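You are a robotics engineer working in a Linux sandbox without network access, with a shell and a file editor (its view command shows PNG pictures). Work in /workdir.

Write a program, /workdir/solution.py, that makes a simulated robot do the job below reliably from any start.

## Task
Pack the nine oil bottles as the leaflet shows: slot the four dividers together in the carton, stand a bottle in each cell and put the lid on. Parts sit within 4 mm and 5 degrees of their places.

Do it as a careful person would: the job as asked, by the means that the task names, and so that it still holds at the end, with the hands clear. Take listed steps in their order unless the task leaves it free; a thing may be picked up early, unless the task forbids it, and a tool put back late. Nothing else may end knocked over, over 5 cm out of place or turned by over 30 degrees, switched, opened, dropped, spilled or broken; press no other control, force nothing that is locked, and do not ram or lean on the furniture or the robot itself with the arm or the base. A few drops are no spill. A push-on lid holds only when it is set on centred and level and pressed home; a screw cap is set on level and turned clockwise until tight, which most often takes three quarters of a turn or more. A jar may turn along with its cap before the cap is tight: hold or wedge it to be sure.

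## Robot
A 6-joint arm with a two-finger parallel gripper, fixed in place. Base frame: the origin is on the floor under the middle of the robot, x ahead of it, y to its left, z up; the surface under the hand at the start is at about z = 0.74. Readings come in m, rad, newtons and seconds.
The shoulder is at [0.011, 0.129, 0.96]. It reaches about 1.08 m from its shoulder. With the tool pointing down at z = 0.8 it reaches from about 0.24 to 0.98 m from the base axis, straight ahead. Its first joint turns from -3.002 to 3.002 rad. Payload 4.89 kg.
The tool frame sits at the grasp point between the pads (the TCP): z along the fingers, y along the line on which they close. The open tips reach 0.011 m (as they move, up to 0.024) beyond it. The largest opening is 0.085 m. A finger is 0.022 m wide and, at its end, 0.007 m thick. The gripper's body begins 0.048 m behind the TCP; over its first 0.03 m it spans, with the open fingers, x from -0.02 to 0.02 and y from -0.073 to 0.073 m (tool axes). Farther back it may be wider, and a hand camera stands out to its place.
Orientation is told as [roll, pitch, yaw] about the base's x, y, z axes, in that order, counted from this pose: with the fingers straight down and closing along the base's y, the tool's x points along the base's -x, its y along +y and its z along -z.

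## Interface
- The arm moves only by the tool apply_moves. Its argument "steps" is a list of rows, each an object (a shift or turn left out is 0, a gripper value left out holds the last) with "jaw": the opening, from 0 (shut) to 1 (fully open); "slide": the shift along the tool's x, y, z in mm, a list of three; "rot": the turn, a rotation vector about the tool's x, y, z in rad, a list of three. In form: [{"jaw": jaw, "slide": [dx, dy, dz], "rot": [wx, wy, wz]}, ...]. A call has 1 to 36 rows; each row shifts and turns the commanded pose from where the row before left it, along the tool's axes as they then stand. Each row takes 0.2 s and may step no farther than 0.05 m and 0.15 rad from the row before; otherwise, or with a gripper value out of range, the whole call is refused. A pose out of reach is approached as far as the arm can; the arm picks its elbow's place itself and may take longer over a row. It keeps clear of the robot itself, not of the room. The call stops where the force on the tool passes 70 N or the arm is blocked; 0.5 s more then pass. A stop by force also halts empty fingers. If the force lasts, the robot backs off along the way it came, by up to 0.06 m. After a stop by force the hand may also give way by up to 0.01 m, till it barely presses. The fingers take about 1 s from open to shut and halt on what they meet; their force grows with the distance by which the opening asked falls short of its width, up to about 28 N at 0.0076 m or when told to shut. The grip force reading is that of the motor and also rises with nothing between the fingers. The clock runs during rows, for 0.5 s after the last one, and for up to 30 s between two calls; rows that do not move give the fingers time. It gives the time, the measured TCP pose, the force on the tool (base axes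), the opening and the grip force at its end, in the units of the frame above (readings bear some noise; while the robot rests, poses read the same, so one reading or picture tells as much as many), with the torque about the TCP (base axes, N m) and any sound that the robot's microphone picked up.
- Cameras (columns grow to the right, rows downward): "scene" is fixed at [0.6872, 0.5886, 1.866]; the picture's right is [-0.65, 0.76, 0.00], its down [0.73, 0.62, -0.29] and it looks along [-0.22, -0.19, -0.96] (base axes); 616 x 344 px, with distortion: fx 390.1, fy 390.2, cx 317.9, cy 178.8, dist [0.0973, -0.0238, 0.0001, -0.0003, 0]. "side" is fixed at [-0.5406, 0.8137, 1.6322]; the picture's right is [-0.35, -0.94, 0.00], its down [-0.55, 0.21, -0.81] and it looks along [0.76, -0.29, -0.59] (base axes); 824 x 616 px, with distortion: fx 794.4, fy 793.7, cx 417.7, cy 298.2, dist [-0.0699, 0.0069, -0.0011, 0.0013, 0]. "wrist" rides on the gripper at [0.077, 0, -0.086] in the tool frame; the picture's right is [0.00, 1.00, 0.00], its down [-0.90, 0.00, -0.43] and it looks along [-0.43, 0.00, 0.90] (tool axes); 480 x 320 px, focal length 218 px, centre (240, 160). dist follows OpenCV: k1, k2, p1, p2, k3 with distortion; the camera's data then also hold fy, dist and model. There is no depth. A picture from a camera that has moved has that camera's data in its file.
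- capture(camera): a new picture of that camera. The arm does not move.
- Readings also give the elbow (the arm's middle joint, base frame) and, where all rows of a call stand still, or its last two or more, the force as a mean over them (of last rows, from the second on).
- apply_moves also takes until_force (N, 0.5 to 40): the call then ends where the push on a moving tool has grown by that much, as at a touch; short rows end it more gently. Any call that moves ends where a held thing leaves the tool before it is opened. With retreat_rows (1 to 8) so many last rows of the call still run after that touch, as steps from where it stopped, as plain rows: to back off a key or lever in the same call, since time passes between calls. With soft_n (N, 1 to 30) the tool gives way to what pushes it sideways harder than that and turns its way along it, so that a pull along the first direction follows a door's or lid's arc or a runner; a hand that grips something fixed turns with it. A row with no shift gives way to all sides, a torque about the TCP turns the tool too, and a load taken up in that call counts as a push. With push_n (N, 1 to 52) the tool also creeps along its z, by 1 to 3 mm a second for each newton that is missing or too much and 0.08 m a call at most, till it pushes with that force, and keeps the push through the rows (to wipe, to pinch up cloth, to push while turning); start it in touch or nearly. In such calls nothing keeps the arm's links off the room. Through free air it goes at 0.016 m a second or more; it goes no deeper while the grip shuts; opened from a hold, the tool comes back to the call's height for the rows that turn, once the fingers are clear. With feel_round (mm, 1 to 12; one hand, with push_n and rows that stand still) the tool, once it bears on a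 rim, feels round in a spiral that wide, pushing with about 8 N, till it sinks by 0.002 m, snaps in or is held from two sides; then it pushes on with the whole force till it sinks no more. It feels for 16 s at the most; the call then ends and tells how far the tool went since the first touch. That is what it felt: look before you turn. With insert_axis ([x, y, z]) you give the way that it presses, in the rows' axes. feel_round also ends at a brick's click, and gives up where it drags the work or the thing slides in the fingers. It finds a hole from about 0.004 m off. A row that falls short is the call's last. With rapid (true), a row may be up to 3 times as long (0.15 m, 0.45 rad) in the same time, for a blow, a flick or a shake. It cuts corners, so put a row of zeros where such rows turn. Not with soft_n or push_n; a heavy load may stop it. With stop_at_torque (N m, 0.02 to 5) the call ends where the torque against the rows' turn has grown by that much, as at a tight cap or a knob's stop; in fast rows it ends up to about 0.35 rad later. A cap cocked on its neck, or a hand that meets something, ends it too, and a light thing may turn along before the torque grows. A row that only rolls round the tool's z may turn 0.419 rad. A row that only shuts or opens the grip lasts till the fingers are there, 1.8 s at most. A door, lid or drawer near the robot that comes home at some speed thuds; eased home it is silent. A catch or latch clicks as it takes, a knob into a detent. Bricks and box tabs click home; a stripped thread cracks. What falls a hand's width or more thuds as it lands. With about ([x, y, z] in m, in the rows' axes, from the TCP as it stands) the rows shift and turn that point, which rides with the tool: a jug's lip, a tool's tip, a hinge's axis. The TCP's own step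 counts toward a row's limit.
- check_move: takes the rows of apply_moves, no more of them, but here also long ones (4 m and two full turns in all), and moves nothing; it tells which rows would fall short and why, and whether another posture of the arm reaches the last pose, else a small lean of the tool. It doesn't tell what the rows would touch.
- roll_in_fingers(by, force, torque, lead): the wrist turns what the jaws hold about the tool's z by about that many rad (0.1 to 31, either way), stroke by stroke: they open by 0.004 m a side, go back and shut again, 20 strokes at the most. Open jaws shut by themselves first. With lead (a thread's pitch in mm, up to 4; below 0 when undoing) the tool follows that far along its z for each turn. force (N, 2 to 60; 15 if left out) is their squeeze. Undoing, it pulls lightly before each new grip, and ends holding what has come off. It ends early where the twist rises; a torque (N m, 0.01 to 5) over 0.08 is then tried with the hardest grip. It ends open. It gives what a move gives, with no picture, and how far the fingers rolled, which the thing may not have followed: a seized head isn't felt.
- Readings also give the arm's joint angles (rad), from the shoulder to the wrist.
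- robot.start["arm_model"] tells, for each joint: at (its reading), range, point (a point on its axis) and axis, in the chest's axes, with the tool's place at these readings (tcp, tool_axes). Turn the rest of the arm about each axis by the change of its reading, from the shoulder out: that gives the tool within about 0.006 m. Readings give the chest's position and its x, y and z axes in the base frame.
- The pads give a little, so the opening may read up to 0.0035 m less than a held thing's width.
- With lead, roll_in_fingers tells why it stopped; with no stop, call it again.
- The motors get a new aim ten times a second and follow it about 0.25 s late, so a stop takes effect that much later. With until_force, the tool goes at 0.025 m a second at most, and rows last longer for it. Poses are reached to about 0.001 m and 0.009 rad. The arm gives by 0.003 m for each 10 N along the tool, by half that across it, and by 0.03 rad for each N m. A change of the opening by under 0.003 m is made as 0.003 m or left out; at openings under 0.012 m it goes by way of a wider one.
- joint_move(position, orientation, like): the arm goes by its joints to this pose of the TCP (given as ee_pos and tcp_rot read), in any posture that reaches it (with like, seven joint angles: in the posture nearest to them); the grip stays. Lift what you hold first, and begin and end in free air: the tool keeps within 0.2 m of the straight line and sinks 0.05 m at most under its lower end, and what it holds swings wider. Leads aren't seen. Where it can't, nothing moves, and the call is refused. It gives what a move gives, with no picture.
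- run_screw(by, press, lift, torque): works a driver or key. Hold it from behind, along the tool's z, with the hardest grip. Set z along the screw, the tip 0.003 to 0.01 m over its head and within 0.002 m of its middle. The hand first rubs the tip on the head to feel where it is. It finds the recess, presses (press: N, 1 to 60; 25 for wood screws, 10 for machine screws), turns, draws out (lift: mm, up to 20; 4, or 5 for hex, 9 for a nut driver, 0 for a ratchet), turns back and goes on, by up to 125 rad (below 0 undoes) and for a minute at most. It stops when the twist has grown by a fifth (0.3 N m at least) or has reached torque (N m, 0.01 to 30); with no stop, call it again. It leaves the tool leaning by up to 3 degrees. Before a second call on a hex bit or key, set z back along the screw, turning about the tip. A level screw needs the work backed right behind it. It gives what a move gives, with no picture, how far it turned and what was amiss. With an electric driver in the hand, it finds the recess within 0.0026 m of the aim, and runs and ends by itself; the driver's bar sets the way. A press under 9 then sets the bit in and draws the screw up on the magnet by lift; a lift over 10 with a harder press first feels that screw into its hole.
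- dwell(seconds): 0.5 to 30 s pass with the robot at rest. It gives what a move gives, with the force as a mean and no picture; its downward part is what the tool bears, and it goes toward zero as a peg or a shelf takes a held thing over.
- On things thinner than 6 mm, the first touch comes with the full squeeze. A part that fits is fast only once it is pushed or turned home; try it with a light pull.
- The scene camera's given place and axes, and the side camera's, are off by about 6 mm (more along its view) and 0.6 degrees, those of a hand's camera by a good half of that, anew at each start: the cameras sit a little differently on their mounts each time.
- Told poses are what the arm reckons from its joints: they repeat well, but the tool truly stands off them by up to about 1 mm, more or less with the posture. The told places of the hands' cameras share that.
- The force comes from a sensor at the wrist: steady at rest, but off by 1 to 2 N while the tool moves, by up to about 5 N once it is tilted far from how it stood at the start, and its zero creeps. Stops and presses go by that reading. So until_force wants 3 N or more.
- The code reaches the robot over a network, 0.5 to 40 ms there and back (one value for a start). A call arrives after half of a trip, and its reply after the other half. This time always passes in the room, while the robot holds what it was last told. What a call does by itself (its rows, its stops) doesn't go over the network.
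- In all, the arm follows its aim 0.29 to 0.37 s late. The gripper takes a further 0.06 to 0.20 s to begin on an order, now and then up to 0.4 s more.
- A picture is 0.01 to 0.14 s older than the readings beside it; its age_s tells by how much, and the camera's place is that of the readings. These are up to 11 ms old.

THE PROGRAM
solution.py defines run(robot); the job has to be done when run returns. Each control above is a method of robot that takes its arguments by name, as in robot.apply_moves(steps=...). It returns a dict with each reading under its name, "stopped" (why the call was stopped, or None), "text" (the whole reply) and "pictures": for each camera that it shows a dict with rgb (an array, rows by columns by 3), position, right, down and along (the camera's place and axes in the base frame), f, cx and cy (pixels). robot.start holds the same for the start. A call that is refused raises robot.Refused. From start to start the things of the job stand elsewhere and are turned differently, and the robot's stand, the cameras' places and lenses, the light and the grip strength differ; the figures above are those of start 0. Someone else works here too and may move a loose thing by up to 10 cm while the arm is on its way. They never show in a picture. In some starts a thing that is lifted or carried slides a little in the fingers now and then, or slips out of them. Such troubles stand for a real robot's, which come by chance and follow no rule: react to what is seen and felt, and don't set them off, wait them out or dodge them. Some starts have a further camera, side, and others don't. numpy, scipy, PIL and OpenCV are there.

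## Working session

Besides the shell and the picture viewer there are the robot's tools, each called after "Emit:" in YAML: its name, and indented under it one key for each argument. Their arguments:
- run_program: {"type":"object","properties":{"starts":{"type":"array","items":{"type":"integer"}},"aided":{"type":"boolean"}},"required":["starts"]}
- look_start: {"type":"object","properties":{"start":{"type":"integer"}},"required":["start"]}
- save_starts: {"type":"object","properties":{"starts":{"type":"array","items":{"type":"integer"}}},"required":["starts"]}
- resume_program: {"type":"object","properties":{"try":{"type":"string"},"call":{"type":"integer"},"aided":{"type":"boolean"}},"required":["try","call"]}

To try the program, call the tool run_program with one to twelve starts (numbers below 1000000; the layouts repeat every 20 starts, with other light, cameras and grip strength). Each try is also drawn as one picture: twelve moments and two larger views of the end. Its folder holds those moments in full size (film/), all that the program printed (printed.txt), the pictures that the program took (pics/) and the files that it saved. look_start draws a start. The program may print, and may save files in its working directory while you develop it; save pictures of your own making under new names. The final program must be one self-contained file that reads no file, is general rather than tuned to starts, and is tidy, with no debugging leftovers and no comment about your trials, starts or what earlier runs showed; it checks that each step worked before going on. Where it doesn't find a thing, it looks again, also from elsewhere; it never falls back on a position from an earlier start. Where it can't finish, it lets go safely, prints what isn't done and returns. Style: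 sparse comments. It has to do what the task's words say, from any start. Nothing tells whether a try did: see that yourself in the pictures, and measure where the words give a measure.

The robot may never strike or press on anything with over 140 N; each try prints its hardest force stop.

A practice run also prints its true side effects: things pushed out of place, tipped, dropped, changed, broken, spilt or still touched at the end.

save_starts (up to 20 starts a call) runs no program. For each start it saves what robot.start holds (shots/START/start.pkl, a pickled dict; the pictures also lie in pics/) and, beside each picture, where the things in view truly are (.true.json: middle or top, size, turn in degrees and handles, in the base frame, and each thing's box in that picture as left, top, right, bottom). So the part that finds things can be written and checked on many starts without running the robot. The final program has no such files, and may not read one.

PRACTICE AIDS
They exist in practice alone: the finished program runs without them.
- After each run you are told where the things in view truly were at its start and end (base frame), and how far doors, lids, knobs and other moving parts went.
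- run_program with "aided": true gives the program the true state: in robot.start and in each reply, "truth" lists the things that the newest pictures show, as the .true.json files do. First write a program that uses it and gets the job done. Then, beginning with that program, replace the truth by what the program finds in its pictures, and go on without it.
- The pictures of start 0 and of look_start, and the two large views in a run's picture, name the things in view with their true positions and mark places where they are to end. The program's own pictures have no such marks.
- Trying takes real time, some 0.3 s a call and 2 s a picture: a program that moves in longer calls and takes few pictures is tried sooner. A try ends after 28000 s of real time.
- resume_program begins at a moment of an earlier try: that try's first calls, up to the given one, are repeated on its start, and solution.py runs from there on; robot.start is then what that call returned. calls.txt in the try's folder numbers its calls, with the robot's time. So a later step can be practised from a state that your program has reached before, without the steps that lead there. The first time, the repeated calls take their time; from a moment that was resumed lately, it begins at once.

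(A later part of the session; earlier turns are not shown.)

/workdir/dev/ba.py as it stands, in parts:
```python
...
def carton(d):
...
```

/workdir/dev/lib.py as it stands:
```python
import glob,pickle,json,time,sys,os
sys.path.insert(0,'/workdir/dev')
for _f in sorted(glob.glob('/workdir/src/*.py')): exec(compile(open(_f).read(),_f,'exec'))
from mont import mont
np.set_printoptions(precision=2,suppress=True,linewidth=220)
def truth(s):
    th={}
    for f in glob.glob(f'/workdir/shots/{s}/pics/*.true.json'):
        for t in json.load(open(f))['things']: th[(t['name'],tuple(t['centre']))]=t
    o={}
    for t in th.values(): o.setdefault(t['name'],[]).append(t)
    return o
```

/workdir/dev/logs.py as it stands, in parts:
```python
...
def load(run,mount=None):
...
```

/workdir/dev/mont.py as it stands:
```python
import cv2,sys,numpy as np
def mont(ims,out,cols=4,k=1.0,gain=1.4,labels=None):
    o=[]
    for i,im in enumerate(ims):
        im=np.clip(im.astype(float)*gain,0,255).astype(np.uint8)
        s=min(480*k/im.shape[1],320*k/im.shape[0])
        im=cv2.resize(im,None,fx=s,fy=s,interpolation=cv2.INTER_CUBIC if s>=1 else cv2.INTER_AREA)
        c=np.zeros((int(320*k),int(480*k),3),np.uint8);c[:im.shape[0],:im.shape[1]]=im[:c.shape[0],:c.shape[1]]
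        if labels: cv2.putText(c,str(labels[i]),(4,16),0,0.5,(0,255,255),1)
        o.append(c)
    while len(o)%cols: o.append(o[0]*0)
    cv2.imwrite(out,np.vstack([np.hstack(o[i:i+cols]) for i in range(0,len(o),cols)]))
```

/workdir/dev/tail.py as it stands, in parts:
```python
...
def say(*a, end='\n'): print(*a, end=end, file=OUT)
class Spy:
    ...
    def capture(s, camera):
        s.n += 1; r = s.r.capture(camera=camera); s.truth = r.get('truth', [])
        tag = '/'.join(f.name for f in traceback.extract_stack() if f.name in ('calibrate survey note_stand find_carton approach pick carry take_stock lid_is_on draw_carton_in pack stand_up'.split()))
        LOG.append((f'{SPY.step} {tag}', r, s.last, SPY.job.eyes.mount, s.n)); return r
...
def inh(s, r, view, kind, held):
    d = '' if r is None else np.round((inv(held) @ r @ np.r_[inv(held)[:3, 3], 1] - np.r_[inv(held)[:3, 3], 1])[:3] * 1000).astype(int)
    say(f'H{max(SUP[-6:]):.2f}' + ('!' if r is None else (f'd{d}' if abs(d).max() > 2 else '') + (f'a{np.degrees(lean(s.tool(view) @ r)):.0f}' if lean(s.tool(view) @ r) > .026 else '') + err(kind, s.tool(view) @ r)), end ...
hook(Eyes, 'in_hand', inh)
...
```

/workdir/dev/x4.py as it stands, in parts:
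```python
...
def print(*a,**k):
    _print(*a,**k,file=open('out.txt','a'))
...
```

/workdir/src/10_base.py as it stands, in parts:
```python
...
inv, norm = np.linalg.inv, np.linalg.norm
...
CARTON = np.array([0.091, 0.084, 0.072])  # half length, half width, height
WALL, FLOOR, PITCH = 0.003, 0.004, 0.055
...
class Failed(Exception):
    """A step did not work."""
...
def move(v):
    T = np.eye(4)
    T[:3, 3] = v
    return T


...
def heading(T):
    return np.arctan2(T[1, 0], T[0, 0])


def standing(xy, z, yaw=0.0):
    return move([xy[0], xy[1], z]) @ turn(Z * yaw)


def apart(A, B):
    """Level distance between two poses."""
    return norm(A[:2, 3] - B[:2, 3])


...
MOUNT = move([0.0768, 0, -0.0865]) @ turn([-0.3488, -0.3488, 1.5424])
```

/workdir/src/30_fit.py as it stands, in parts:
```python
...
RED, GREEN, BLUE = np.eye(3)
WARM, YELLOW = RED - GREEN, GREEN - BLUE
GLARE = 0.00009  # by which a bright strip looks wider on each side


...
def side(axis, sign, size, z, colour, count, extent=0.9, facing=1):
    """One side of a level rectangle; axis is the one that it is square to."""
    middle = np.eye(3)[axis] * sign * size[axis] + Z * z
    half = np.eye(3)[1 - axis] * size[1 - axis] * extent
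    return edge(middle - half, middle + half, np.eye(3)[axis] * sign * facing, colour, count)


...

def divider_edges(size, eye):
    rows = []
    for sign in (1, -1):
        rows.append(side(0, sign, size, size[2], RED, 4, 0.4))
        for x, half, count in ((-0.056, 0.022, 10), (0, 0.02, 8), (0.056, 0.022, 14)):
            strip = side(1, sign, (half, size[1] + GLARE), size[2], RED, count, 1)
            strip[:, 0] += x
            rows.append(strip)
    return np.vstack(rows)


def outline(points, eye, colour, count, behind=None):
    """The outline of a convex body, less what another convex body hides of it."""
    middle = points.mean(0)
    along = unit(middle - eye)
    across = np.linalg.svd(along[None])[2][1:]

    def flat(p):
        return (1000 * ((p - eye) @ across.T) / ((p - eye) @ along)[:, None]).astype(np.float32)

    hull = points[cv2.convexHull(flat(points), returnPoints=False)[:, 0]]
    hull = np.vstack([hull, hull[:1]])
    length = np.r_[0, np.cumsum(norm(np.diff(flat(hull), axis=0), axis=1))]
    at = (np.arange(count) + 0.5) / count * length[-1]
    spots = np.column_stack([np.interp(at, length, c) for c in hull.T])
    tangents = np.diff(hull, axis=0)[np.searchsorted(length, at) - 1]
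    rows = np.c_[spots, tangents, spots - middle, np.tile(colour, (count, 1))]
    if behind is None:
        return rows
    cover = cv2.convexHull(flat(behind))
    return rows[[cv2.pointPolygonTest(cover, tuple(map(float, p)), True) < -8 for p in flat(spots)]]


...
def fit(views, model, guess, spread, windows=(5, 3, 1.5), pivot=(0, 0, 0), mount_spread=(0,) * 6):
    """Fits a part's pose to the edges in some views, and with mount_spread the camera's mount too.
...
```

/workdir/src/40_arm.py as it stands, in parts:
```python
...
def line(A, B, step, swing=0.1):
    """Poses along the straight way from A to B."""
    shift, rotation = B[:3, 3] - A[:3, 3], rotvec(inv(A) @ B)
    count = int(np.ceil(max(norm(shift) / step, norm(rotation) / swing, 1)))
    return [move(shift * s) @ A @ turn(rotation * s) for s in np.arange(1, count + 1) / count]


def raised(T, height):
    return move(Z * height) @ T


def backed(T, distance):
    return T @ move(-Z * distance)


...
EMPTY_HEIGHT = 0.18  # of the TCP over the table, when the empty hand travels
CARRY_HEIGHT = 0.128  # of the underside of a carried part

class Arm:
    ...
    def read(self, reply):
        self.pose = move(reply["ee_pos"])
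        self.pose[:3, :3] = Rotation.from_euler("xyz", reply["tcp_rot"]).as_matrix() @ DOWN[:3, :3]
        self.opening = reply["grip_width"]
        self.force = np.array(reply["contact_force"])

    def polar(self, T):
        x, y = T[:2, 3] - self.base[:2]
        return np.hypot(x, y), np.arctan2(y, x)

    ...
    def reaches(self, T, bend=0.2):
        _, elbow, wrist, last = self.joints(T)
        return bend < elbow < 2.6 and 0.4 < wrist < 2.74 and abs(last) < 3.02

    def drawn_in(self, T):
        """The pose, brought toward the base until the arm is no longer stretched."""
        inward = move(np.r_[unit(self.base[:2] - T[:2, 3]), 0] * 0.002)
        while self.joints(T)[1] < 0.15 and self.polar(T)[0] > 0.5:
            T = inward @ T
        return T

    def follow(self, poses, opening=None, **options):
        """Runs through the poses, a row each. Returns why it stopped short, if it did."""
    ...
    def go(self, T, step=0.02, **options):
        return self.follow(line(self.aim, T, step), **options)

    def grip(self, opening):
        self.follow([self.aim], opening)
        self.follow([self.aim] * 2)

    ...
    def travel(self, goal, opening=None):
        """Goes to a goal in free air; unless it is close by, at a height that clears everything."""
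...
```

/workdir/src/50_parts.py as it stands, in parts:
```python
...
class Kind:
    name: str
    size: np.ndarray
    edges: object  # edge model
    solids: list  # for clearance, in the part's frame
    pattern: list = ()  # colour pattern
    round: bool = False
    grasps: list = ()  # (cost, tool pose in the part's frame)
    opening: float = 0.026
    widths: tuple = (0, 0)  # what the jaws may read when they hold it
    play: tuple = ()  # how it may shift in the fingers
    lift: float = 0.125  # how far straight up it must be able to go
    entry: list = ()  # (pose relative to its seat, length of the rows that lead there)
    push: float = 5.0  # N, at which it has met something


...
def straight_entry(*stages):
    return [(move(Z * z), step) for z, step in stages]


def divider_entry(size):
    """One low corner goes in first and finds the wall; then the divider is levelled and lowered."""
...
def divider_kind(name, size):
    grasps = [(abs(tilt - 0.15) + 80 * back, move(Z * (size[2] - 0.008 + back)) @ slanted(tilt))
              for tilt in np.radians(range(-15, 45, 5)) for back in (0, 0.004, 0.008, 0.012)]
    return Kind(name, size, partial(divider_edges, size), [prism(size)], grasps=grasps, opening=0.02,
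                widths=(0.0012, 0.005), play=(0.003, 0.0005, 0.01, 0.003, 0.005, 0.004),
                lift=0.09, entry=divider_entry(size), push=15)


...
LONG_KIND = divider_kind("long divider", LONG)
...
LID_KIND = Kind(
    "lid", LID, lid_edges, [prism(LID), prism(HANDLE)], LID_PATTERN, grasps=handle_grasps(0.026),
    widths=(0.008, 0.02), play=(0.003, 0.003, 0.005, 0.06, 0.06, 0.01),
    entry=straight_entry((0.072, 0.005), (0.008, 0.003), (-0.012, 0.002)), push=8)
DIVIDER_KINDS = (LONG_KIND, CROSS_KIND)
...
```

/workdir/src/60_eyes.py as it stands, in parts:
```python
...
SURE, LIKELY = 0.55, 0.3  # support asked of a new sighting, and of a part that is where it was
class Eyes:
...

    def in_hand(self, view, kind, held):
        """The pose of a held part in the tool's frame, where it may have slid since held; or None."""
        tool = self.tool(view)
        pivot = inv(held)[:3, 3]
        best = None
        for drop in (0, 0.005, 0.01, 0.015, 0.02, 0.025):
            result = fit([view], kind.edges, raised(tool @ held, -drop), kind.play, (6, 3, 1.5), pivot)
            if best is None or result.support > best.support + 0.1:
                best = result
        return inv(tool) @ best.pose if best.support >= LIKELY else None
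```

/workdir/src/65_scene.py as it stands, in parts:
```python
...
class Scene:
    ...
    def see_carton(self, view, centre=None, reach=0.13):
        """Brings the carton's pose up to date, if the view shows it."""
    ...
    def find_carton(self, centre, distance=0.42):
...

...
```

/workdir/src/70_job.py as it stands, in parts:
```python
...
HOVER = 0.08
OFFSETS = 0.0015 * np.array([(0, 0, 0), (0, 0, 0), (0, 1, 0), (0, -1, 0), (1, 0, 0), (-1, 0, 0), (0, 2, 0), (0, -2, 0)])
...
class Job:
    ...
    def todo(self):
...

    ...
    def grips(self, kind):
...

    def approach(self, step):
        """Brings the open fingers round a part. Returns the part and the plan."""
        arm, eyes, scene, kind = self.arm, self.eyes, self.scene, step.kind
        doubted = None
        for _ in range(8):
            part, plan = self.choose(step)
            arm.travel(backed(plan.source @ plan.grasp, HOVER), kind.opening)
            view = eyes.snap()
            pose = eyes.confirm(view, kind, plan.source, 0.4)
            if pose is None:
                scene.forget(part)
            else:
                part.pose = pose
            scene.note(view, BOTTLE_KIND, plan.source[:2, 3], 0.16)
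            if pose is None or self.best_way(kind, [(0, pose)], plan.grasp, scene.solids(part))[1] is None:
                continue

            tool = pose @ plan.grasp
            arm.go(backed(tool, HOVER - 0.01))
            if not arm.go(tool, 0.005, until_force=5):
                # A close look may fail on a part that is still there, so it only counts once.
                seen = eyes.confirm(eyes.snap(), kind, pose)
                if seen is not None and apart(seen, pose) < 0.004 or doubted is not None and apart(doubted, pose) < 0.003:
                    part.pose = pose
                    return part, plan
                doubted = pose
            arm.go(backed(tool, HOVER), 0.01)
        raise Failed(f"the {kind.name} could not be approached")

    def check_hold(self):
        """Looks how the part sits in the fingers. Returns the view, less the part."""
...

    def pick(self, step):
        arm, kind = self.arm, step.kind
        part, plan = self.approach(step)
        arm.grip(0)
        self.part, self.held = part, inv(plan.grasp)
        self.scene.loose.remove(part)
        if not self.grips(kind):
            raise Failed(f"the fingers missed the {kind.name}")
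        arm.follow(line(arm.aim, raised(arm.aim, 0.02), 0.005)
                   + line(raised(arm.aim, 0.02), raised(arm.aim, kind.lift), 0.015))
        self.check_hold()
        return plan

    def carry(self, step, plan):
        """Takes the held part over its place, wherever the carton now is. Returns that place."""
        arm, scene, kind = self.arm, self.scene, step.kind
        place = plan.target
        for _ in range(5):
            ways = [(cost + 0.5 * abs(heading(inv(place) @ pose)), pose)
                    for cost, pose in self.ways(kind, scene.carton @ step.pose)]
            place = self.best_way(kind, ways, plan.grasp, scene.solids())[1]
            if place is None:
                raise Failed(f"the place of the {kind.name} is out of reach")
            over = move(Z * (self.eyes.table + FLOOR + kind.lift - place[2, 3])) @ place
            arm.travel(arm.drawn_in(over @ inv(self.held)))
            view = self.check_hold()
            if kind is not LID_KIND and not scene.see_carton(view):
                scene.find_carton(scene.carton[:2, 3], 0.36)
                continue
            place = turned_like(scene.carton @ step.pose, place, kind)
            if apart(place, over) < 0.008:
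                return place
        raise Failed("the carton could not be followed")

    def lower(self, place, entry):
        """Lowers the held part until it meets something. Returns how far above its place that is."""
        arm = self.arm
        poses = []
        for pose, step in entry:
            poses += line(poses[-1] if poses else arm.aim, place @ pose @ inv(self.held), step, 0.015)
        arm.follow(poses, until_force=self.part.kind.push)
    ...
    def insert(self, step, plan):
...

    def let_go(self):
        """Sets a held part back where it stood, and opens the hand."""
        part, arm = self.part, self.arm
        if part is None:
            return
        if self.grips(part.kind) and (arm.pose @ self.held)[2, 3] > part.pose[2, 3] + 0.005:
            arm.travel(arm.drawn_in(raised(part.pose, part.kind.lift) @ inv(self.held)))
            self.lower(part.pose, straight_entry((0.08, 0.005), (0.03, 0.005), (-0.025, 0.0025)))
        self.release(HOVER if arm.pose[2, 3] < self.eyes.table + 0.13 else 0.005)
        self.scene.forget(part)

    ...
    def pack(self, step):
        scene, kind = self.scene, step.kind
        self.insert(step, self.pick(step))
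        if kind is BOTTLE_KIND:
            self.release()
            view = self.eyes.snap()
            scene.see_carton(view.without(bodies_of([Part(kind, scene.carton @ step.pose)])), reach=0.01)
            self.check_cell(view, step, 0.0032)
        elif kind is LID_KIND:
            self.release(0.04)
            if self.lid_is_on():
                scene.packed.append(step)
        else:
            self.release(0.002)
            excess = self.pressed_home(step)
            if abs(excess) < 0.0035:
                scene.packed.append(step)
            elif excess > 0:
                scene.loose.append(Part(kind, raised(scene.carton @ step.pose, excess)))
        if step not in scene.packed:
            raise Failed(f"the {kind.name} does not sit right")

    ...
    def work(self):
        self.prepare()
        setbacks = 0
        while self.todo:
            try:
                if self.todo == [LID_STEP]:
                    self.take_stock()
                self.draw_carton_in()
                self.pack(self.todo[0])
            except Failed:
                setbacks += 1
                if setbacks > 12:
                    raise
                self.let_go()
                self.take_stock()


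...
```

```bash
cd /workdir; for s in 20 23 24 26; do echo == $s; cut -c1-700 runs/012_start$s/out.txt | head -22; done
```

```text
== 20
cal0.95 [-1.4 -0.2 -6.2] [0.1 2.8 4.9] 0.7404 stand0.91 stand1.10 survey {'bo': 9, 'li': 1, 'lo': 2, 'cr': 2} 
lo0@11/36 c0.1/5 lo0.80[0 1 1] lo0.88[-1  1  1] H1.00[-2  1  0] H0.32[ 0  0 -2] ca0.91[ 1 -1  1] dz-2.8 press-0.4 
lo1@15/63 c0.1/5 lo0.97[-1  1  1] lo0.61[-1  1  1] H1.00d[-1  0 -3][-2  1 -2] H0.44d[-1  0 -6][-2  0 -7] ca0.91[1 0 1] dz39.0 H0.54d[-1  0 -3][ -3   0 -11]t13 ca0.92[ 1 -1  1] dz28.7 H0.44d[ 0  0 -9][ -3   0 -19]t19 ca0.93[1 0 0] dz14.4 H0.40d[ 1  0 -6][ -3  -1 -24]t24 ca0.92[ 1 -1  1] dz7.8 press11.0 
  FAILED the long divider does not sit right pic 22 call 111

stock 1 
lo1@23/115 c0.0/10   <call 116 STOP None [0.4961, 0.4007, 0.9483] 0.02 ['heard: thud'] >
lo0.12! stand0.60 stand0.62 stand0.72 survey {'bo': 9, 'li': 1, 'lo': 1, 'cr': 2} c0.1/5 lo0.10! stand0.64 stand0.77 survey {'bo': 9, 'li': 1, 'lo': 1, 'cr': 2} c0.1/5 lo0.10! stand0.64 stand0.77 survey {'bo': 9, 'li': 1, 'lo': 1, 'cr': 2} c0.1/5 lo0.00! stand0.64 stand0.75 survey {'bo': 9, 'li': 1, 'lo': 1, 'cr': 2} c0.1/5 lo0.09! stand0.64 stand0.76 survey {'bo': 9, 'li': 1, 'lo': 1, 'cr': 2} c0.1/5 lo0.00! stand0.64 stand0.77 survey {'bo': 9, 'li': 1, 'lo': 1, 'cr': 2} c0.1/5 lo0.05! stand0.64 stand0.76 survey {'bo': 9, 'li': 1, 'lo': 1, 'cr': 2} c0.1/5 lo0.00! 
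  FAILED the long divider could not be approached pic 46 call 186

stock 1 
lo1@47/189 stand0.64 stand0.77 survey {'bo': 9, 'li': 1, 'lo': 1, 'cr': 2} c0.1/5 lo0.00! stand0.64 stand0.78 survey {'bo': 9, 'li': 1, 'lo': 1, 'cr': 2} c0.1/5 lo0.00! stand0.64 stand0.75 survey {'bo': 9, 'li': 1, 'lo': 1, 'cr': 2} c0.1/5 lo0.00! stand0.65 stand0.76 survey {'bo': 9, 'li': 1, 'lo': 1, 'cr': 2} c0.1/5 lo0.00! stand0.64 stand0.76 survey {'bo': 9, 'li': 1, 'lo': 1, 'cr': 2} c0.1/5 lo0.00! stand0.64 stand0.76 survey {'bo': 9, 'li': 1, 'lo': 1, 'cr': 2} c0.1/5 lo0.05! stand0.64 stand0.77 survey {'bo': 9, 'li': 1, 'lo': 1, 'cr': 2} c0.1/5 lo0.00! stand0.64 stand0.75 survey {'bo': 9, 'li': 1, 'lo': 1, 'cr': 2} c0.1/5 lo0.00! 
  FAILED the long divider could not be approached pic 71 call 263

stock 1 
lo1@72/266 stand0.64 stand0.77 survey {'bo': 9, 'li': 1, 'lo': 1, 'cr': 2} c0.1/5 lo0.00! stand0.64 stand0.77 survey {'bo': 9, 'li': 1, 'lo': 1, 'cr': 2} c0.1/5 lo0.12! stand0.64 stand0.76 survey {'bo': 9, 'li': 1, 'lo': 1, 'cr': 2} c0.1/5 lo0.00! stand0.64 stand0.76 survey {'bo': 9, 'li': 1, 'lo': 1, 'cr': 2} c0.1/5 lo0.00! stand0.65 stand0.76 survey {'bo': 9, 'li': 1, 'lo': 1, 'cr': 2} c0.1/5 lo0.14! stand0.64 stand0.76 survey {'bo': 9, 'li': 1, 'lo': 1, 'cr': 2} c0.1/5 lo0.09! stand0.64 stand0.75 survey {'bo': 9, 'li': 1, 'lo': 1, 'cr': 2} c0.1/5 lo0.00! stand0.64 stand0.76 survey {'bo': 9, 'li': 1, 'lo': 1, 'cr': 2} c0.1/5 lo0.11! 
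  FAILED the long divider could not be approached pic 96 call 340

stock 1 
lo1@97/343 stand0.64 stand0.76 survey {'bo': 9, 'li': 1, 'lo': 1, 'cr': 2} c0.1/5 lo0.10! stand0.64 stand0.76 survey {'bo': 9, 'li': 1, 'lo': 1, 'cr': 2} c0.1/5 lo0.00! stand0.64 stand0.77 survey {'bo': 9, 'li': 1, 'lo': 1, 'cr': 2} c0.1/5 lo0.08! stand0.64 stand0.75 survey {'bo': 9, 'li': 1, 'lo': 1, 'cr': 2} c0.1/5 lo0.10! stand0.63 stand0.78 survey {'bo': 9, 'li': 1, 'lo': 1, 'cr': 2} c0.1/5 lo0.00! stand0.64 stand0.78 survey {'bo': 9, 'li': 1, 'lo': 1, 'cr': 2} c0.1/5 lo0.00! stand0.64 stand0.76 survey {'bo': 9, 'li': 1, 'lo': 1, 'cr': 2} c0.1/5 lo0.00! stand0.64 stand0.76 survey {'bo': 9, 'li': 1, 'lo': 1, 'cr': 2} c0.1/5 lo0.12! 
  FAILED the long divider could not be approached pic 121 call 415

== 23
cal0.93 [ 0.3 -0.3 -4.1] [-0.8 -5.3 -2.5] 0.7399 stand0.99 stand1.02 survey {'bo': 9, 'lo': 2, 'cr': 2, 'li': 1} ca0.95[-1  0  0] 
lo0@11/44 c0.2/10 lo1.00[ 0 -1  0] lo0.93[ 0 -1  0] H1.00[0 0 1] H0.89[ 0 -1  1] ca0.85[-1  1  0] dz1.4 press-0.2 
lo1@15/70 c0.7/20 lo1.00[0 0 1] lo0.94[1 0 1] H1.00[ 1 -1  2] H0.80[0 0 2] ca0.67[0 0 0] dz2.0 press-0.3 
cr2@19/97 c0.1/5 cr1.00[0 0 0] cr0.97[1 0 0] H1.00[0 0 1] H1.00[0 0 1] ca0.98[0 0 0] dz0.7 press-0.1 
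cr3@23/124 c0.0/10 cr1.00[0 0 0] cr0.89[0 0 0] H1.00d[0 0 3][1 0 2] H1.00[1 1 4] ca0.91[-1  0  0] dz3.7 press-0.2 
bo4@27/150 c0.0/20 bo1.00[0 1 0] bo0.98[0 1 0] H0.89a2[2 2 0] H0.89[1 1 3]t1 ca0.88[-1  1 -1] dz3.7 ca0.90[0 1 0] bo0.71[-1  1  0] 
bo5@32/172 c0.2/20 bo1.00[ 1  0 -1] bo0.96[ 1  1 -1] H0.89[ 1  1 -1] H0.68[0 0 0]t1 ca1.00[-1  0  0] dz0.3 ca0.96[-1  0 -1] bo0.60[-1  0  0] 
bo6@37/195 c0.2/20 bo1.00[ 0  1 -1] bo0.97[ 0  1 -1] H0.90a2[2 1 0] H0.84[1 0 1]t2 ca0.90[-1  0  0] dz1.3 ca0.97[-1  0  0] bo0.66[0 0 0] 
bo7@42/218 c0.0/20 bo0.97[1 0 0] bo0.81[ 1  0 -1] H0.88[ 1  1 -1]t1 H0.86[0 1 0]t1 ca0.97[-1  1  0] dz-0.3 ca0.91[0 0 0] bo0.74[-1  1  0] 
bo8@47/240 c0.2/20 bo1.00[0 1 0] bo0.95[1 1 0] H0.67[0 0 0] H0.80d[ 0  0 -3][1 1 1] ca0.98[-1  1  0] dz1.8 ca0.97[0 1 0] bo0.57[0 1 0] 
bo9@52/263 c0.2/20 bo1.00[ 1  1 -1] bo0.93[ 1  1 -1] H0.90a2[2 1 1] H0.87a2[1 0 0]t2 ca1.00[-1  0  0] dz0.2 ca0.95[-1  0  0] bo0.74[-1  1  0] 
bo10@57/286 c0.4/40 bo0.97[ 0  1 -1] bo1.00[ 0  1 -1] H1.00[0 1 0] H1.00[ 0  1 -1] ca0.75[-1  0 -1] dz-0.8 ca0.60[-1  0  0] bo0.72[-1  0  0] 
bo11@62/308 c0.2/20 bo1.00[ 1  1 -1] bo0.97[ 1  1 -1] H0.90[1 0 0] H0.81[ 0  1 -1] ca1.00[ 0  1 -1] dz-0.3 ca0.97[ 0  1 -1] bo0.62[-1  1  0] 
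bo12@67/331 c0.2/20 bo1.00[ 1  0 -1] bo0.91[ 1  0 -1] H0.90a2[1 0 1]t1 H0.91[2 0 0]t2 ca0.94[-1  0  0] dz1.0 ca1.00[-1  0  0] bo0.68[0 1 0] 
stock 13 
li13@73/357 c0.5/25 li0.94[-1  1  0] li0.77[-1  1 -1] H0.53[-1  1 -1] H0.30! dz-0.9 lid1.00 True 
end 724.9 cpu 12
== 24
cal0.90 [ 1.   0.6 -3.8] [-1.9  5.6  0.8] 0.7397 stand1.00 stand1.12 survey {'bo': 9, 'lo': 2, 'cr': 2, 'li': 1} 
lo0@10/33 c0.1/5 lo0.80[ 0 -1  0] lo0.91[0 0 0] H0.96[ 0 -1  1] H0.00! ca0.91[1 0 0] dz1.9 press-0.5 
lo1@14/59 c0.1/5 lo1.00[-1 -1  0] lo0.93[-1  0  0] H1.00[-1 -1  0] H0.46d[-1  0 -3][-1  0 -3] ca0.80[0 0 0] dz-2.1 press-0.5 
cr2@18/86 c0.1/5 cr1.00[0 0 0] cr1.00[0 0 0] H1.00[1 0 1] H1.00[0 0 1] ca0.99[-1  0  0] dz1.8 press-0.7 
cr3@22/112 c0.0/10 cr1.00[0 0 0] cr1.00[0 0 0] H1.00[ 0 -1 -1] H1.00[0 0 0] ca0.78[-1  0 -1] dz0.7 press-0.7 
bo4@26/138 c0.0/20 bo1.00[ 0  0 -1] bo0.91[ 1  0 -1] H0.87a2[2 0 2] H0.72d[ 2  0 -6]a2[0 1 0]t2 ca0.65[-1  0 -1] dz5.9 ca1.00[ 0  1 -1] bo0.66[0 0 0] 
bo5@31/160 c0.2/20 bo0.98[0 0 0] bo0.98[0 0 0] H0.46a2[1 1 1]t1 H0.77a2[0 1 1]t2 ca1.00[-1  0 -1] dz0.9 ca0.97[ 0  0 -1] bo0.58[0 1 0] 
bo6@36/183 c0.2/20 bo1.00[ 0  0 -1] bo0.96[ 0  0 -1] H0.63a2[1 0 2] H0.94[1 0 1]t2 ca0.96[0 0 0] dz1.2 ca0.99[-1  0  0] bo0.64[0 0 0] 
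bo7@41/207 c0.0/20 bo1.00[0 0 0] bo0.93[ 0  0 -1] H0.92a2[2 0 0] H0.78[1 1 1]t2 ca1.00[ 0  0 -1] dz1.4 ca0.89[0 0 0] bo0.56[0 0 0] 
bo8@46/230 c0.2/20 bo1.00[ 0  0 -1] bo1.00[ 0  1 -1] H0.91[ 1  1 -1] H0.84[0 1 0] ca1.00[-1  0 -1] dz0.5 ca0.96[ 0  0 -1] bo0.57[0 0 0] 
bo9@51/253 c0.2/15 bo1.00[ 1  0 -1] bo0.92[ 1  0 -1] H0.89[ 0  0 -1] H0.86d[ 0  0 -3][0 1 0]t1 ca1.00[0 0 0] dz0.2 ca0.95[0 0 0] bo0.81[0 1 0] 
bo10@56/277 c0.0/20 bo1.00[ 0  0 -1] bo0.96[ 0  1 -1] H0.81[1 1 1]t1 H0.90a2[0 0 0]t2 ca1.00[ 0  0 -1] dz-0.7 ca0.89[ 0  0 -1] bo0.68[0 0 0] 
bo11@61/300 c0.2/20 bo1.00[ 0  0 -1] bo0.98[ 0  0 -1] H0.85[1 1 0] H0.76[0 0 1] ca0.86[ 0  0 -1] dz0.9 ca0.95[0 0 0] bo0.59[-1  0  0] 
bo12@66/323 c0.2/15 bo1.00[ 0  0 -1] bo0.90[0 0 0] H0.97[0 1 1] H0.93[ 0  0 -1]t1 ca0.91[0 0 0] dz4.0 ca0.89[0 0 0] bo0.76[1 1 0] 
stock 13 
li13@72/352 c3.9/44 li0.89[ 0  0 -1] li0.73[ 1  0 -1] H0.44[2 0 0] H0.48[ 1 -1 -1]t1 dz-0.9 lid0.78 True 
end 770.4 cpu 12
== 26
cal0.76 [ 2.1 -3.6 -3. ] [ 1.5  3.1 -1.6] 0.7399 stand1.03 stand1.04 survey {'bo': 9, 'lo': 2, 'cr': 2, 'li': 1} 
lo0@10/33 c0.1/5 lo0.80[0 1 0] lo0.78[0 0 0] H1.00[-1  0  0] H0.96d[0 0 3][0 1 4] ca0.87[1 0 0] dz3.0 press-0.6 
lo1@14/59 c0.1/5 lo1.00[0 1 0] lo0.75[0 1 0] H1.00[0 0 0] H0.96[1 0 2] ca0.94[1 1 0] dz2.4 press-0.6 
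cr2@18/85 c0.1/5 cr1.00[0 0 0] cr0.74[0 1 1] H1.00[0 0 1] H1.00d[1 0 9][ 1  1 11] ca0.64[0 1 0] dz58.1 H0.75d[ 0  0 12][ 2  0 22]t14 ca0.63[0 0 0] dz65.7 H0.71[ 1  1 25]t18 ca0.70[0 0 0] dz67.5 H0.54d[1 0 6][ 2  0 31]t18 ca0.63[0 0 0] dz74.3 H0.75d[ 0  0 -4][ 2  1 27]t14 ca0.65[0 1 0] dz69.1 H0.75d[0 0 3][ 3  0 29]t17 ca0.72[0 0 0] dz72.5 H0.72[ 2  0 29]t16 ca0.71[0 1 0] dz70.8 H0.68[ 2  1 28]t16 ca0.72[0 1 0] dz70.4 
  FAILED the cross divider would not go in pic 29 call 146
dz25.8 
stock 2 
cr2@30/155 stand1.04 stand1.08 survey {'bo': 9, 'li': 1, 'cr': 2} c0.1/5 cr1.00[ 1 -1  1] cr1.00[ 0 -1  1] H1.00d[ 1  0 10][ 2  0 10] H1.00[ 2  0 12] ca0.79[-1  1  0] dz60.4 H0.87d[-1  0  9][ 2  1 20]t13 ca0.73[0 0 0] dz65.1 H0.60d[0 0 4][ 2  0 26]t16 ca0.72[0 1 0] dz67.9 H0.68d[0 0 6][ 2  1 30]t18 ca0.70[0 0 0] dz74.0 H0.75[ 2  0 29]t14 ca0.59[0 1 0] dz71.7 H0.85[ 4  1 28]t16 ca0.72[-1  1  0] dz71.7 H0.84[ 4  1 30]t16 ca0.66[0 1 0] dz73.8 H0.75[ 4  0 28]t14 ca0.73[0 1 0] dz70.3 
  FAILED the cross divider would not go in pic 43 call 222
dz38.1 
stock 2 
cr2@44/231 stand0.77 stand0.76 survey {'bo': 9, 'li': 1, 'cr': 2} c0.1/5 cr0.63[ 26   0 -11]t9 cr0.25! c0.3/10 cr0.60[-25   0 -11]t9 cr0.34[-23   0 -11]t9 H0.25! H0.00! ca0.87[1 1 0] dz33.9 H0.25! ca0.84[-1  1  0] dz33.1 H0.67d[-1  0  4][-23   0 -14]t19 ca0.76[0 1 0] dz36.9 H0.46d[  3   0 -14][-19   0 -28]t19 ca0.77[0 1 0] dz21.5 H0.50d[3 0 2][-16   0 -26]t19 ca0.75[0 1 0] dz22.5 H0.89d[ 3  0 11][-13   0 -16]t19 ca0.90[-1  1  0] dz31.1 H0.88d[1 0 5][-12   0 -10]t19 ca0.76[0 1 0] dz31.3 H0.88d[1 0 7][-10   0 -10]t19 ca0.75[0 1 0] dz66.4 
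  FAILED the cross divider would not go in pic 59 call 314
dz4.0 
stock 2 
cr2@60/323 stand0.96 stand1.01 survey {'bo': 9, 'li': 1, 'cr': 2} c0.1/5 cr1.00[  4   0 -10]t9 cr0.46[  5   0 -10]t9 H0.35d[ 2  0 21][ 6  0 11]t8 H1.00d[0 0 7][ 7  0 17]t9 ca0.63[0 1 0] dz59.3 H0.50d[ 0  0 13][ 6  0 29]t18 ca0.65[0 1 0] dz74.0 H0.75d[-1  0 -3][ 6  0 26]t15 ca0.66[0 1 0] dz68.6 H0.50d[0 0 5][ 6  0 30]t18 ca0.60[0 1 0] dz73.2 H0.50d[ 0  0 -3][ 6  1 25]t15 ca0.70[0 1 0] dz68.1 H0.50d[0 0 3][ 5  0 28]t18 ca0.70[0 1 0] dz72.4 H0.67d[ 0  0 -3][ 6  0 25]t15 ca0.64[0 1 0] dz68.3 H0.00! ca0.58[0 1 0] dz67.9 
  FAILED the cross divider would not go in pic 73 call 390
dz35.8 
stock 2 
cr2@74/399 stand0.66 stand0.69 stand0.61 stand0.67 stand0.51 stand0.50 stand0.39 stand0.42 survey {'bo': 9, 'li': 1} 
  FAILED no cross divider was found pic 82 call 423
```

```bash
cd /workdir/dev && cat > show.py <<'E'
from lib import *
ims=[];lab=[]
cols=int(sys.argv[1]); k=float(sys.argv[2])
for arg in sys.argv[3:]:
    run,pat=arg.split(':'); pat=pat.split(',')
    st,L=pickle.load(open(f'/workdir/runs/{run}/log.pkl','rb'))
    for i,(t,s,*_) in enumerate(L):
        cam=list(s['pictures'])[0]
        if any((p.isdigit() and int(p)==i) or (not p.isdigit() and p in t) for p in pat): ims.append(s['pictures'][cam]['rgb'][...,::-1]); lab.append(f'{run[4:]} {i} {t}')
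mont(ims[:16],'/workdir/v/a.png',cols,k,1.3,lab)
E
python show.py 3 1.3 012_start20:17,18,19 012_start26:19,20,21,22,23,29
```

```text
(no output)
```

View /workdir/v/a.png

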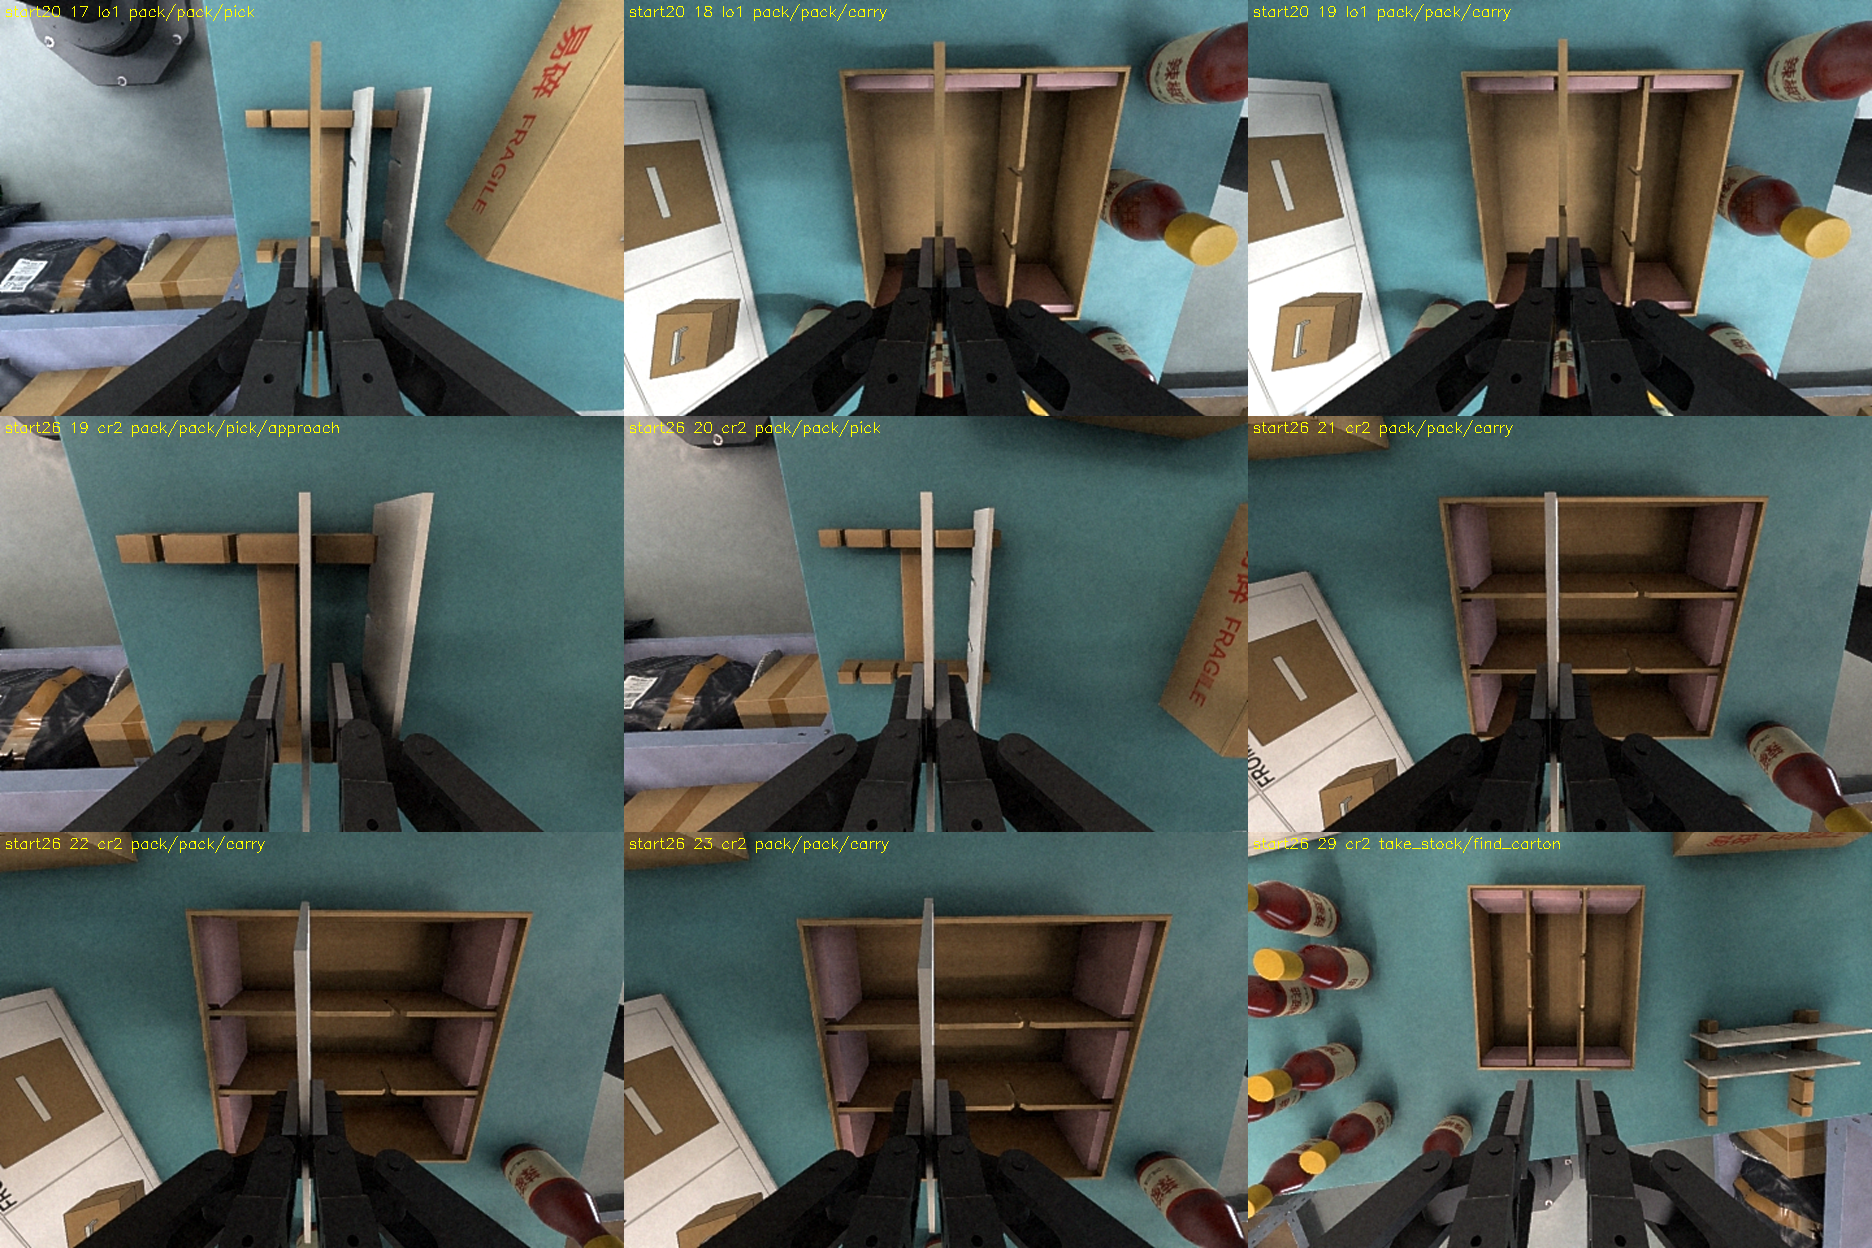

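```bash
cd /workdir && python - <<'E'
p='/workdir/src/30_fit.py'; s=open(p).read()
a=s.index('def divider_edges'); b=s.index('def outline')
s=s[:a]+'''def top_strip(size, x, half, count):
    rows = np.vstack([side(1, sign, (half, size[1]), size[2], RED, count, 1) for sign in (1, -1)])
    rows[:, 0] += x
    return rows


def divider_edges(size, eye):
    return np.vstack([side(0, sign, size, size[2], RED, 4, 0.4) for sign in (1, -1)]
                     + [top_strip(size, *span) for span in ((-0.056, 0.022, 10), (0, 0.02, 8), (0.056, 0.022, 14))])


def divider_end_edges(size, eye):
    """The end of a held divider that lies under the camera."""
    return np.vstack([side(0, 1, size, size[2] if eye[0] < size[0] else 0, RED, 8, 0.4),
                      top_strip(size, size[0] - 0.004, 0.003, 5)])


'''+s[b:]
s=s.replace("GLARE = 0.00009  # by which a bright strip looks wider on each side\n","")
open(p,'w').write(s)
E
python - <<'E'
import sys; sys.path.insert(0,'/workdir/dev')
from lib import *
G=LONG_KIND.grasps[16][1]; print(G@MOUNT)
E
```

```text
[[-0.    0.94  0.35 -0.07]
 [ 1.    0.    0.    0.  ]
 [-0.    0.35 -0.94  0.15]
 [ 0.    0.    0.    1.  ]]
```

```bash
cd /workdir && cat > dev/ed.py <<'E'
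def rep(f,a,b,n=1):
    p='/workdir/src/'+f if not f.startswith('/') else f; s=open(p).read()
    assert s.count(a)>=1,(f,a[:60]); open(p,'w').write(s.replace(a,b) if n==0 else s.replace(a,b,n))
def between(f,a,b,new):
    p='/workdir/src/'+f if not f.startswith('/') else f; s=open(p).read()
    i=s.index(a); j=len(s) if b is None else s.index(b,i); open(p,'w').write(s[:i]+new+s[j:])
E
cd dev && python - <<'E'
from ed import *
rep('30_fit.py','''    return np.vstack([side(0, 1, size, size[2] if eye[0] < size[0] else 0, RED, 8, 0.4),
                      top_strip(size, size[0] - 0.004, 0.003, 5)])''','''    return np.vstack([side(0, -1, size, size[2] if eye[0] > -size[0] else 0, RED, 8, 0.4),
                      top_strip(size, 0.004 - size[0], 0.003, 5)])''')
rep('40_arm.py','CARRY_HEIGHT = 0.128','CARRY_HEIGHT = 0.138')
rep('40_arm.py','''        self.force = np.array(reply["contact_force"])
''','''        self.force, self.moment = np.array(reply["contact_force"]), np.array(reply["moment"])
''')
rep('50_parts.py','''    play: tuple = ()  # how it may shift in the fingers
''','''    held_edges: object = None  # edge model in the fingers, if that is another
    slide: tuple = (0, 0, -0.005)  # the way in which the camera can see it slide in the fingers
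    play: tuple = ()  # how it may shift there
''')
rep('50_parts.py','''                widths=(0.0012, 0.005), play=(0.003, 0.0005, 0.01, 0.003, 0.005, 0.004),
                lift=0.09, entry=divider_entry(size), push=15)''','''                widths=(0.0012, 0.005), held_edges=partial(divider_end_edges, size), slide=(0.003, 0, 0),
                play=(0.004, 0.0005, 0, 0, 0, 0), lift=0.09, entry=divider_entry(size), push=15)''')
between('60_eyes.py','    def in_hand',None,'''    def in_hand(self, view, kind, held):
        """The pose of a held part in the tool's frame, where it may have slid since held; or None."""
        tool = self.tool(view)
        best = None
        for slid in (0, 1, -1, 2, -2, 3, -3, 4, 5):
            guess = tool @ held @ move(slid * np.array(kind.slide))
            result = fit([view], kind.held_edges or kind.edges, guess, kind.play, (6, 3, 1.5), inv(held)[:3, 3])
            if best is None or result.support > best.support + 0.1:
                best = result
        return inv(tool) @ best.pose if best.support >= LIKELY else None
''')
between('70_job.py','    def pick(self, step):','    def let_go(self):','''    def pick(self, step):
        """Lifts a part. Returns the step's seat, turned the way in which the part will get there."""
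        arm, kind = self.arm, step.kind
        part, plan = self.approach(step)
        arm.grip(0)
        self.part, self.held = part, inv(plan.grasp)
        self.scene.loose.remove(part)
        if not self.grips(kind):
            raise Failed(f"the fingers missed the {kind.name}")
        arm.follow(line(arm.aim, raised(arm.aim, 0.02), 0.005)
                   + line(raised(arm.aim, 0.02), raised(arm.aim, kind.lift), 0.015))
        self.check_hold()
        return inv(self.scene.carton) @ plan.target

    def hold_over(self, seat, height):
        """Takes the held part to a height over a seat, wherever the carton now is. Returns the seat's place."""
        arm, scene = self.arm, self.scene
        for _ in range(5):
            place = scene.carton @ seat
            if not arm.reaches(raised(place, height - 0.03) @ inv(self.held), 0.1):
                raise Failed("the carton is out of reach")
            arm.travel(arm.drawn_in(raised(place, height) @ inv(self.held)))
            view = self.check_hold()
            if self.part.kind is not LID_KIND and not scene.see_carton(view):
                scene.find_carton(scene.carton[:2, 3], 0.36)
            elif apart(scene.carton @ seat, place) < 0.008:
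                return scene.carton @ seat
        raise Failed("the carton could not be followed")

    def lower(self, place, entry):
        """Lowers the held part until it meets something, and returns how far above its place that is."""
        arm = self.arm
        arm.go(raised(place, (arm.aim @ self.held)[2, 3] - place[2, 3]) @ inv(self.held), 0.004)
        for pose, step in entry:
            if arm.follow(line(arm.aim, place @ pose @ inv(self.held), step, 0.015), until_force=self.part.kind.push):
                break
        return (arm.pose @ self.held)[2, 3] - place[2, 3]

    def back_out(self, height):
        self.arm.go(self.arm.drawn_in(raised(self.arm.aim, height)), 0.005)

    def square_up(self, seat):
        """Stands the held divider on the carton's wall, which levels it and tells how far down it hangs."""
        across = seat[:3, 1] * (CARTON - WALL / 2)
        walls = [standing(s * across, CARTON[2], heading(seat)) for s in (1, -1)]
        wall = min(walls, key=lambda wall: self.arm.polar(self.scene.carton @ wall)[0])
        for aside in (0, 0.0015, -0.0015):
            place = self.hold_over(wall, 0.04) @ move(Y * aside)
            short = self.lower(place, straight_entry((-0.012, 0.002)))
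            if short > -0.0045:
                self.held = inv(self.arm.pose) @ raised(self.arm.pose @ self.held, -short)
                return
            self.back_out(0.04)
        raise Failed("the divider missed the carton's wall")

    def release(self, distance=HOVER):
        self.arm.grip(self.part.kind.opening)
        self.arm.go(backed(self.arm.aim, distance), 0.01)
        self.part, self.arm.safe_height = None, self.eyes.table + EMPTY_HEIGHT

    def insert(self, seat):
        kind = self.part.kind
        height = FLOOR + kind.lift - seat[2, 3]
        for offset in OFFSETS:
            if kind in DIVIDER_KINDS:
                self.square_up(seat)
            short = self.lower(self.hold_over(seat, height) @ move(offset), kind.entry)
            if short < 0.008 or not self.grips(kind):
                return
            self.back_out(height - short)
            if kind is LID_KIND and short > 0.04:
                break
        if kind in DIVIDER_KINDS:
            self.square_up(seat)
        raise Failed(f"the {kind.name} would not go in")

''')
rep('70_job.py','self.insert(step, self.pick(step))','self.insert(self.pick(step))')
rep('70_job.py','''        doubted = None
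        for _ in range(8):''','''        doubted = None
        for _ in range(5):''')
rep('70_job.py','''                self.pack(self.todo[0])
            except Failed:
                setbacks += 1
                if setbacks > 12:
                    raise
''','''                self.pack(self.todo[0])
            except Failed:
                setbacks[len(self.todo)] += 1
                if setbacks[len(self.todo)] > 4:
                    raise
''')
rep('70_job.py','setbacks = 0','setbacks = Counter()')
rep('/workdir/dev/tail.py',"SUP[-6:]","SUP[-9:]")
rep('/workdir/dev/tail.py',"'calibrate survey note_stand find_carton approach pick carry take_stock lid_is_on draw_carton_in pack stand_up'","'calibrate survey note_stand find_carton approach pick hold_over square_up take_stock lid_is_on draw_carton_in stand_up'")
rep('/workdir/dev/tail.py',"        return r\n    def capture","""        if k.get('until_force') == 15 and (r['stopped'] or norm(r['contact_force']) > 2.5 or norm(r['moment']) > .1):
            R = SPY.job.arm.pose[:3, :3]; say('<%s z%.0f F' % ('S' if r['stopped'] else '', (r['ee_pos'][2] - .8) * 1000), R.T @ r['contact_force'], 'M', (R.T @ r['moment'] * 100).astype(int), '>', end=' ')
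        return r
    def capture""")
E
./build.sh dev
```

```text
1362 solution.py
```

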